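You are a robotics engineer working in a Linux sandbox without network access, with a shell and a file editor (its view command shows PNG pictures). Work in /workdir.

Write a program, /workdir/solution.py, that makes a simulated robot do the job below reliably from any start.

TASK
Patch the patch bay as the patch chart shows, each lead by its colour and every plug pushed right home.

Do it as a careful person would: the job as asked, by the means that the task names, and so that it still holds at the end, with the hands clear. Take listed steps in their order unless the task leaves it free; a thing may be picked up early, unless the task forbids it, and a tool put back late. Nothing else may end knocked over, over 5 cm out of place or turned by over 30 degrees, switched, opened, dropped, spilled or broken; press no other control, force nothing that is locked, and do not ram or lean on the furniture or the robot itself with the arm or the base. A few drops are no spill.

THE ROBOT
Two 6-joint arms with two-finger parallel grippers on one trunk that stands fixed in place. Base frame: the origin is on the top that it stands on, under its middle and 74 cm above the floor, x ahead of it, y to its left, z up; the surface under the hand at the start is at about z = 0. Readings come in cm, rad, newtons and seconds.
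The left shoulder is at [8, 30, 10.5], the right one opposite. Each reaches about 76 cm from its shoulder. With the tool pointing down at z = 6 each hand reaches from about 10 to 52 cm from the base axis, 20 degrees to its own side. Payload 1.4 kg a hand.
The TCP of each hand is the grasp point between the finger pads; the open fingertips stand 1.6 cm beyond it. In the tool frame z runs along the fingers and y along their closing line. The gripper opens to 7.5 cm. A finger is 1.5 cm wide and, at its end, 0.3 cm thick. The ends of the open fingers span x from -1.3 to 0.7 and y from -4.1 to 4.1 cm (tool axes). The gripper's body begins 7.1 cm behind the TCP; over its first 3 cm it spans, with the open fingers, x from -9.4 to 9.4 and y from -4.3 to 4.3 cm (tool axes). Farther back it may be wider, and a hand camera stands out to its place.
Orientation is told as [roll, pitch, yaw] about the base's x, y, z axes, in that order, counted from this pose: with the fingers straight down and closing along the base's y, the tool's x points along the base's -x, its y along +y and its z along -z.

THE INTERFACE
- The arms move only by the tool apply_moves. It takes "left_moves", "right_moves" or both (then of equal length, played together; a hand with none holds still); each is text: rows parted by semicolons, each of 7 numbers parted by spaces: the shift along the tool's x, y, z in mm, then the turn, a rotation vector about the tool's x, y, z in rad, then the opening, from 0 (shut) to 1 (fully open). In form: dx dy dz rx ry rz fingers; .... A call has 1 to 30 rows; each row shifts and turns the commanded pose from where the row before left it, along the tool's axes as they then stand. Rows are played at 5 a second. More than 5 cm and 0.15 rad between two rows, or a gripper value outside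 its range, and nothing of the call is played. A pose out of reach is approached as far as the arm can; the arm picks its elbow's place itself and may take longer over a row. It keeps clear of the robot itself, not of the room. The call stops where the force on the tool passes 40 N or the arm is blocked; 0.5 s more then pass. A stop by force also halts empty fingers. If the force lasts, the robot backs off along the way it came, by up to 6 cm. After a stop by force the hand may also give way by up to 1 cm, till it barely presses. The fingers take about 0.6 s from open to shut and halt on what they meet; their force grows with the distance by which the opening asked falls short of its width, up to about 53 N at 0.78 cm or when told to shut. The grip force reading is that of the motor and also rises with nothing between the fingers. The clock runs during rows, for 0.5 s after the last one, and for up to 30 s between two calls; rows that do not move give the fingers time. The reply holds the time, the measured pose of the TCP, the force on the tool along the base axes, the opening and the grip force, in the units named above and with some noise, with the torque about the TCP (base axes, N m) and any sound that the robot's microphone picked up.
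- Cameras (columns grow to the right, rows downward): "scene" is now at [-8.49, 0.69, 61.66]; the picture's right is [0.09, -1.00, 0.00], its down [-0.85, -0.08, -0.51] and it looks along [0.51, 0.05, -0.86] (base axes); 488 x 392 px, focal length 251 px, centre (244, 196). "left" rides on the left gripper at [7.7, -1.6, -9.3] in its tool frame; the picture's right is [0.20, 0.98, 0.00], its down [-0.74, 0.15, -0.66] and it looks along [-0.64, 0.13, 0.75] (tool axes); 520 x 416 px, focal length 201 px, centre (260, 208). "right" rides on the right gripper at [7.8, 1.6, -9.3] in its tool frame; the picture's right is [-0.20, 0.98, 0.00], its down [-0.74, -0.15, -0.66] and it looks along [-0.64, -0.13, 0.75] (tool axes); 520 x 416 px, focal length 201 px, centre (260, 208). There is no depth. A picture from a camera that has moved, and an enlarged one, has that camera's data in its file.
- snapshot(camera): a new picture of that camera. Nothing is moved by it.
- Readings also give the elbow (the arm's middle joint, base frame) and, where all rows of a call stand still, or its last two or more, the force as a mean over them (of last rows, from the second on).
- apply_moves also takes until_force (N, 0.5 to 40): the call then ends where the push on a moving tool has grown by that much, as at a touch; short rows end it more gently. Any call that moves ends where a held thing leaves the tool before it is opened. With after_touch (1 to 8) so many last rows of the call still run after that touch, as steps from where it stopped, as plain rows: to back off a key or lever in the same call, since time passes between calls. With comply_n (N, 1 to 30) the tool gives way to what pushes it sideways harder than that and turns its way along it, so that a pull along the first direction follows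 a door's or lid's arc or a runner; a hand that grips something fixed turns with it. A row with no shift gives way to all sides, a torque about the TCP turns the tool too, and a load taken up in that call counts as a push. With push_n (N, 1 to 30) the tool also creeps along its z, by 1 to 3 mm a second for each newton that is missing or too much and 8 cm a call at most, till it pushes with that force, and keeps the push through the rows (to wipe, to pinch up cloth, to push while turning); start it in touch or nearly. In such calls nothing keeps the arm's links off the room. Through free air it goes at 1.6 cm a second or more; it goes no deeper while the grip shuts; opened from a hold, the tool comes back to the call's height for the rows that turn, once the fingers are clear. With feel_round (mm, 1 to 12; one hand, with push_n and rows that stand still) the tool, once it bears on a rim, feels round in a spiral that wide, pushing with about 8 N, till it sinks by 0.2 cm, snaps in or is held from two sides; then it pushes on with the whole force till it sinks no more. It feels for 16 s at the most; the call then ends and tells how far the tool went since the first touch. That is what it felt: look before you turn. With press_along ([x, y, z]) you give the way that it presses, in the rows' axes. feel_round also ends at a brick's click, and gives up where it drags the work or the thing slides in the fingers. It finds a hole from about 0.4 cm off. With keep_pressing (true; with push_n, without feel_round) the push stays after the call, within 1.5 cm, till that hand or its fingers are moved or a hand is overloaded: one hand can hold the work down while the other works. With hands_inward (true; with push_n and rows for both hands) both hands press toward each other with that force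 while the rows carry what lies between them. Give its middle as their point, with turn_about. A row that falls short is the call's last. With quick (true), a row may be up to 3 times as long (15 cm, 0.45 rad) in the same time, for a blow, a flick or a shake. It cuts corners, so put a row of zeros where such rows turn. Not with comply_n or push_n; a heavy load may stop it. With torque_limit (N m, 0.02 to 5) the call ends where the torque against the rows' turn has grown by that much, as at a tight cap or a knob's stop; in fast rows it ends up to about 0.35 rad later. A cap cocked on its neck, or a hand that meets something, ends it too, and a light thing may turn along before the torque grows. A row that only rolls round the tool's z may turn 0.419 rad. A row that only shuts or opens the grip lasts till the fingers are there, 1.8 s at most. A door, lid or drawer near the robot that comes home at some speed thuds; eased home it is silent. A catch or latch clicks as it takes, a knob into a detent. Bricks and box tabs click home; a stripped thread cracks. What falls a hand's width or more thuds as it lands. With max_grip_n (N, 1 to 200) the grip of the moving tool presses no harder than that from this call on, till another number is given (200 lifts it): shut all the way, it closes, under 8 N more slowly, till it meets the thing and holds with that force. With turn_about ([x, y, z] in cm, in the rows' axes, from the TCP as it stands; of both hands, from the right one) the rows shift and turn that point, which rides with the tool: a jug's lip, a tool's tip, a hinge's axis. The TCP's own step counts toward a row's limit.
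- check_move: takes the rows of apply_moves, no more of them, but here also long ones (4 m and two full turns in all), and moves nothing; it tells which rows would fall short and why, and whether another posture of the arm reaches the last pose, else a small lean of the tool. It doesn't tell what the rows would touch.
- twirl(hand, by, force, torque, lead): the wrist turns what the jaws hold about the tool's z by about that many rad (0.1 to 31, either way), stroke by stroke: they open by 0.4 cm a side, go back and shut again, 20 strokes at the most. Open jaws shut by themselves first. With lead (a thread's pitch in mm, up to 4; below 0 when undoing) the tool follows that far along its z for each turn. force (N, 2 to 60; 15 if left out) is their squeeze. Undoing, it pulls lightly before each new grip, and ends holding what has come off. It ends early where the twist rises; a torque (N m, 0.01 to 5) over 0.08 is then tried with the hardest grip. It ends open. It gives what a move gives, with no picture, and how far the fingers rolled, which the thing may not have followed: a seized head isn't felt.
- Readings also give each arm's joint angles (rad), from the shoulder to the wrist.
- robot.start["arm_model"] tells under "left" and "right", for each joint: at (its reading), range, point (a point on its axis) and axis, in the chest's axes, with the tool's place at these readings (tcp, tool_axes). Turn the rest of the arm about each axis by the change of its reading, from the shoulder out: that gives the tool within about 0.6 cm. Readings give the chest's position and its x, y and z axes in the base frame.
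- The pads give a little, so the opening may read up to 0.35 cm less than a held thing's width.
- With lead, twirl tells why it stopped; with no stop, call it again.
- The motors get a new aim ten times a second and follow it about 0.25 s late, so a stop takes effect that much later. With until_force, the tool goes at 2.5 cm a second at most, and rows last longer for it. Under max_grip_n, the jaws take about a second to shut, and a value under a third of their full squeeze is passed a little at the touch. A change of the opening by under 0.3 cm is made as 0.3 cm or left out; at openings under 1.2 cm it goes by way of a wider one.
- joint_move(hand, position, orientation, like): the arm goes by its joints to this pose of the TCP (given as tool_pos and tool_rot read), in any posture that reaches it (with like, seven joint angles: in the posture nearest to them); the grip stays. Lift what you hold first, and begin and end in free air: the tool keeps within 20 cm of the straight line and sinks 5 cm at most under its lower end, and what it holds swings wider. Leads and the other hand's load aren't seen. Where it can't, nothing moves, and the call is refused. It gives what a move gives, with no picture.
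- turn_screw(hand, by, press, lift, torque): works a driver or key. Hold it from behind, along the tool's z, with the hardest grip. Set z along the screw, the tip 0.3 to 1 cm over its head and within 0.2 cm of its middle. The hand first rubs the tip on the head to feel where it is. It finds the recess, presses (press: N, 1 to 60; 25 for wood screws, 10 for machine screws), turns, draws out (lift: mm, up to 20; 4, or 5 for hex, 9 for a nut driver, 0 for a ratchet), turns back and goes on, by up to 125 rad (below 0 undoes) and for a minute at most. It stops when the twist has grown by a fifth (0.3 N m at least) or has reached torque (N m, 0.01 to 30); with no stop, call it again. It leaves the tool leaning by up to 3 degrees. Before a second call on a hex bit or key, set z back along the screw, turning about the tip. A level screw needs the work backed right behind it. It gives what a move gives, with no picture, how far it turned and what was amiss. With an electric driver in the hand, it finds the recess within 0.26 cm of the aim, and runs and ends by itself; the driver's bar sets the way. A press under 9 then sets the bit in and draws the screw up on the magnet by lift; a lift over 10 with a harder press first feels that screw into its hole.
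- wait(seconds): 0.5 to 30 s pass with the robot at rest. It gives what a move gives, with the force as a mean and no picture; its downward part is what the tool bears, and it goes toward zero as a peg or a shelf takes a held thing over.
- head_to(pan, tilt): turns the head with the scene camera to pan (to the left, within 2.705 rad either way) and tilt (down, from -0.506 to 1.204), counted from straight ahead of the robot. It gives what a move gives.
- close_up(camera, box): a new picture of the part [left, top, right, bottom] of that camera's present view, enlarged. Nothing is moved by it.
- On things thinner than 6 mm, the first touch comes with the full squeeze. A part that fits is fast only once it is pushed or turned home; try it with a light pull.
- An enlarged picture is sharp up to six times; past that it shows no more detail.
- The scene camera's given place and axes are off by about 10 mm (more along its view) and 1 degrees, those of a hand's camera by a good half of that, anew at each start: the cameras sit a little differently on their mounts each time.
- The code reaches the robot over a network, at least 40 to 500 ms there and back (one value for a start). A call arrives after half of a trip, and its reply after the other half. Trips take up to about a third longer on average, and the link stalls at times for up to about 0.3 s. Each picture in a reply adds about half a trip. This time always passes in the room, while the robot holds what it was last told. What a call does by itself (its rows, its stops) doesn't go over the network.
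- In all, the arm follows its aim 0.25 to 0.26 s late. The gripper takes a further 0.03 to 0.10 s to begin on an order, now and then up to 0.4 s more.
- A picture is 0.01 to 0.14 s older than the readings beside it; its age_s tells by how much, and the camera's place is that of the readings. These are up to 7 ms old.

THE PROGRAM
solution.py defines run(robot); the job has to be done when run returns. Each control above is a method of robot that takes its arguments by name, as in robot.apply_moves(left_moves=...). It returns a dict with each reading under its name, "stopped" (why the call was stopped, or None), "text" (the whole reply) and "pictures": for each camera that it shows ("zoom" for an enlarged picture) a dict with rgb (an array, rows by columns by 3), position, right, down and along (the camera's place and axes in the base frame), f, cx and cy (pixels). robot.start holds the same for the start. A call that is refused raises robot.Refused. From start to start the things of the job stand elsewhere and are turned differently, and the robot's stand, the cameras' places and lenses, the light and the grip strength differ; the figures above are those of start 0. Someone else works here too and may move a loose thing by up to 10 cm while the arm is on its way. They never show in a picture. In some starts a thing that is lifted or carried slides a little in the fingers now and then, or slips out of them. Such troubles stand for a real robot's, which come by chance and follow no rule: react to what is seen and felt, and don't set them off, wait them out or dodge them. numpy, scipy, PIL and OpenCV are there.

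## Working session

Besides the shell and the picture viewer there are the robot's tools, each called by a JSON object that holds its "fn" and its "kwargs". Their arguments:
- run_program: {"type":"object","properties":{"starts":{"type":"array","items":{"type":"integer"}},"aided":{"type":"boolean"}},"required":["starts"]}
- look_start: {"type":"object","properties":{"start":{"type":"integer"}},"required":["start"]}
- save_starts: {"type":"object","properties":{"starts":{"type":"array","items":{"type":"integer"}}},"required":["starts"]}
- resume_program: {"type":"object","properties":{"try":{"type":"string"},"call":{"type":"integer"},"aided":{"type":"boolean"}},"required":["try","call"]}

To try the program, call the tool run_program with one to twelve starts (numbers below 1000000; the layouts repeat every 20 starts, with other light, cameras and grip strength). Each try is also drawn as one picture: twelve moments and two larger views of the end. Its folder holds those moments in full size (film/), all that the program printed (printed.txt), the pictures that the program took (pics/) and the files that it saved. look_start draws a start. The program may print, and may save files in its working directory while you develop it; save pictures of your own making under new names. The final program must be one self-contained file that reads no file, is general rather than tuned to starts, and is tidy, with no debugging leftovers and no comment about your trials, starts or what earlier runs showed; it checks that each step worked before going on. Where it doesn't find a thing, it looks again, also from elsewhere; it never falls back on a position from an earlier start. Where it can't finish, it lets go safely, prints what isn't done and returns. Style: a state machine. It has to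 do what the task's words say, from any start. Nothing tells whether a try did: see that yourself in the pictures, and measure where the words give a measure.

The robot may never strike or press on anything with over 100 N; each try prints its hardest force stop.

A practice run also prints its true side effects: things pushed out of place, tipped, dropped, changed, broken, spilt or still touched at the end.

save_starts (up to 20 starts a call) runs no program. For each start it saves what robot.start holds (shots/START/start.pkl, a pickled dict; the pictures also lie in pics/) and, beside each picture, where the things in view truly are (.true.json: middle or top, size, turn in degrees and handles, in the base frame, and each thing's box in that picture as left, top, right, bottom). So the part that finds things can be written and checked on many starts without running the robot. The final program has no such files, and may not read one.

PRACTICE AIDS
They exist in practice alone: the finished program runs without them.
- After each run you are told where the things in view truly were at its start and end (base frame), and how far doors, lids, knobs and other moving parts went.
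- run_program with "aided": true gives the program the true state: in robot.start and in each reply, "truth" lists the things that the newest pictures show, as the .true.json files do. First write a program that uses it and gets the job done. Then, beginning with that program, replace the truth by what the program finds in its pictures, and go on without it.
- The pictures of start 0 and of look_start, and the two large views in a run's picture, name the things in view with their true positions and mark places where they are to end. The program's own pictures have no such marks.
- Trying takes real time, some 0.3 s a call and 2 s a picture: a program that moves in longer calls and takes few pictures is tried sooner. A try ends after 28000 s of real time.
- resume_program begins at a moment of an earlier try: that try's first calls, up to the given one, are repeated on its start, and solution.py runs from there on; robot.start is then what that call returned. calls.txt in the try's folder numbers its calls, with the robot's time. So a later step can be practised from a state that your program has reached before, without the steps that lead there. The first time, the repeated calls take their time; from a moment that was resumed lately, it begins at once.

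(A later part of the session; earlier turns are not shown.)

View /workdir/v/a.png

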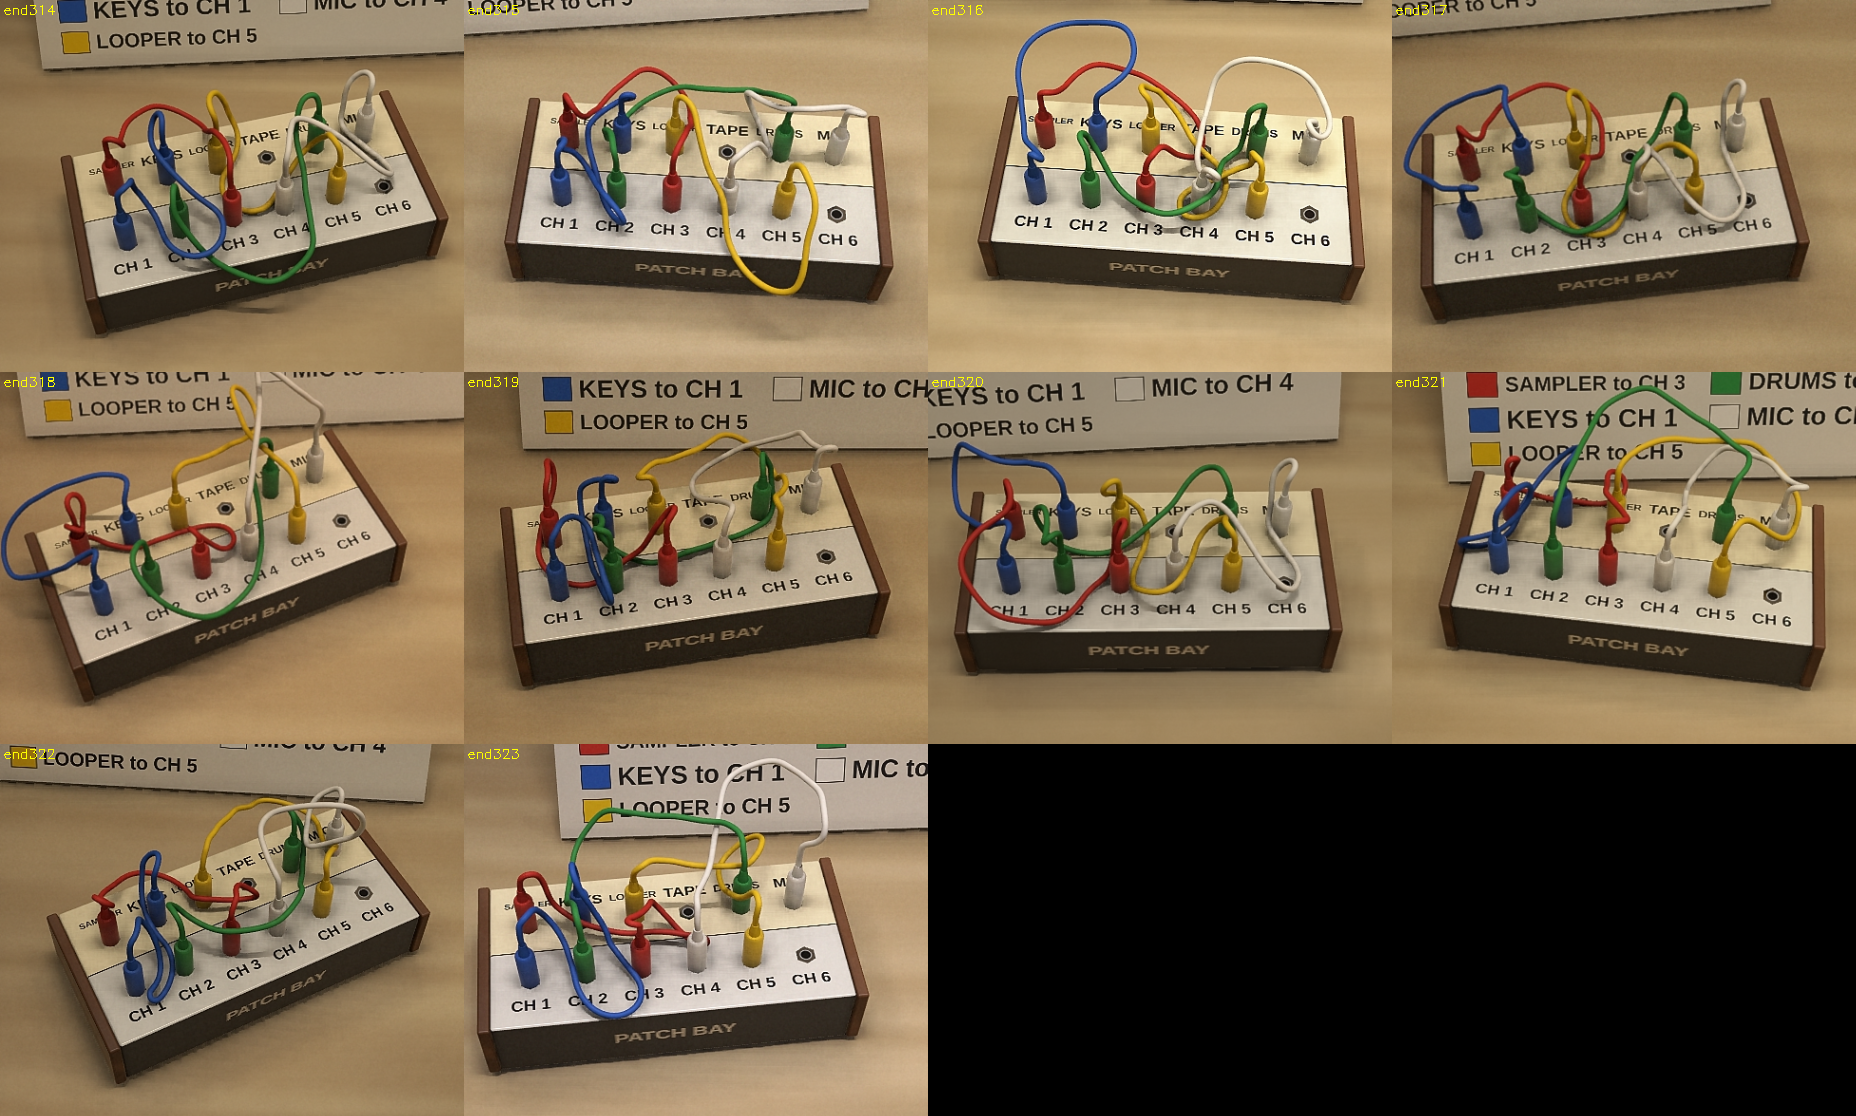

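```bash
cd /workdir && rm -f v/a.png && python3 - <<'E'
import cv2, numpy as np
a=cv2.imread('v/end317.png')[150:270,200:320]; b=cv2.imread('v/end318.png')[115:235,25:145]
cv2.imwrite('v/a.png',np.hstack([cv2.resize(x,None,fx=6,fy=6,interpolation=cv2.INTER_CUBIC) for x in (a,b)]))
E
grep -n "open(\|imread\|imwrite\|pickle\|truth\|sleep" solution.py; python3 -m pyflakes solution.py 2>/dev/null; grep -c "" solution.py; md5sum solution.py runs/053_start323/solution.py
```

```text
2556
caa3633ed1166118128d636a9cb1166e  solution.py
caa3633ed1166118128d636a9cb1166e  runs/053_start323/solution.py
```

View /workdir/v/a.png

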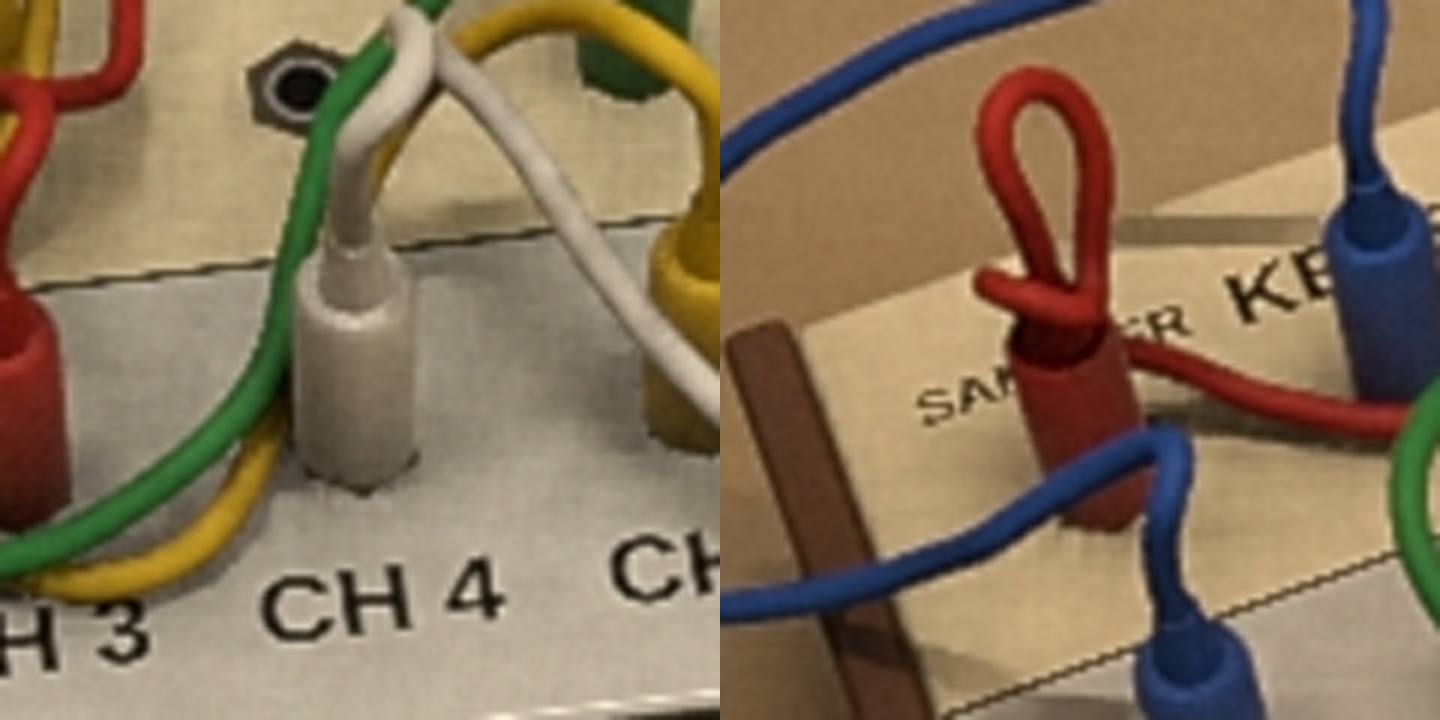

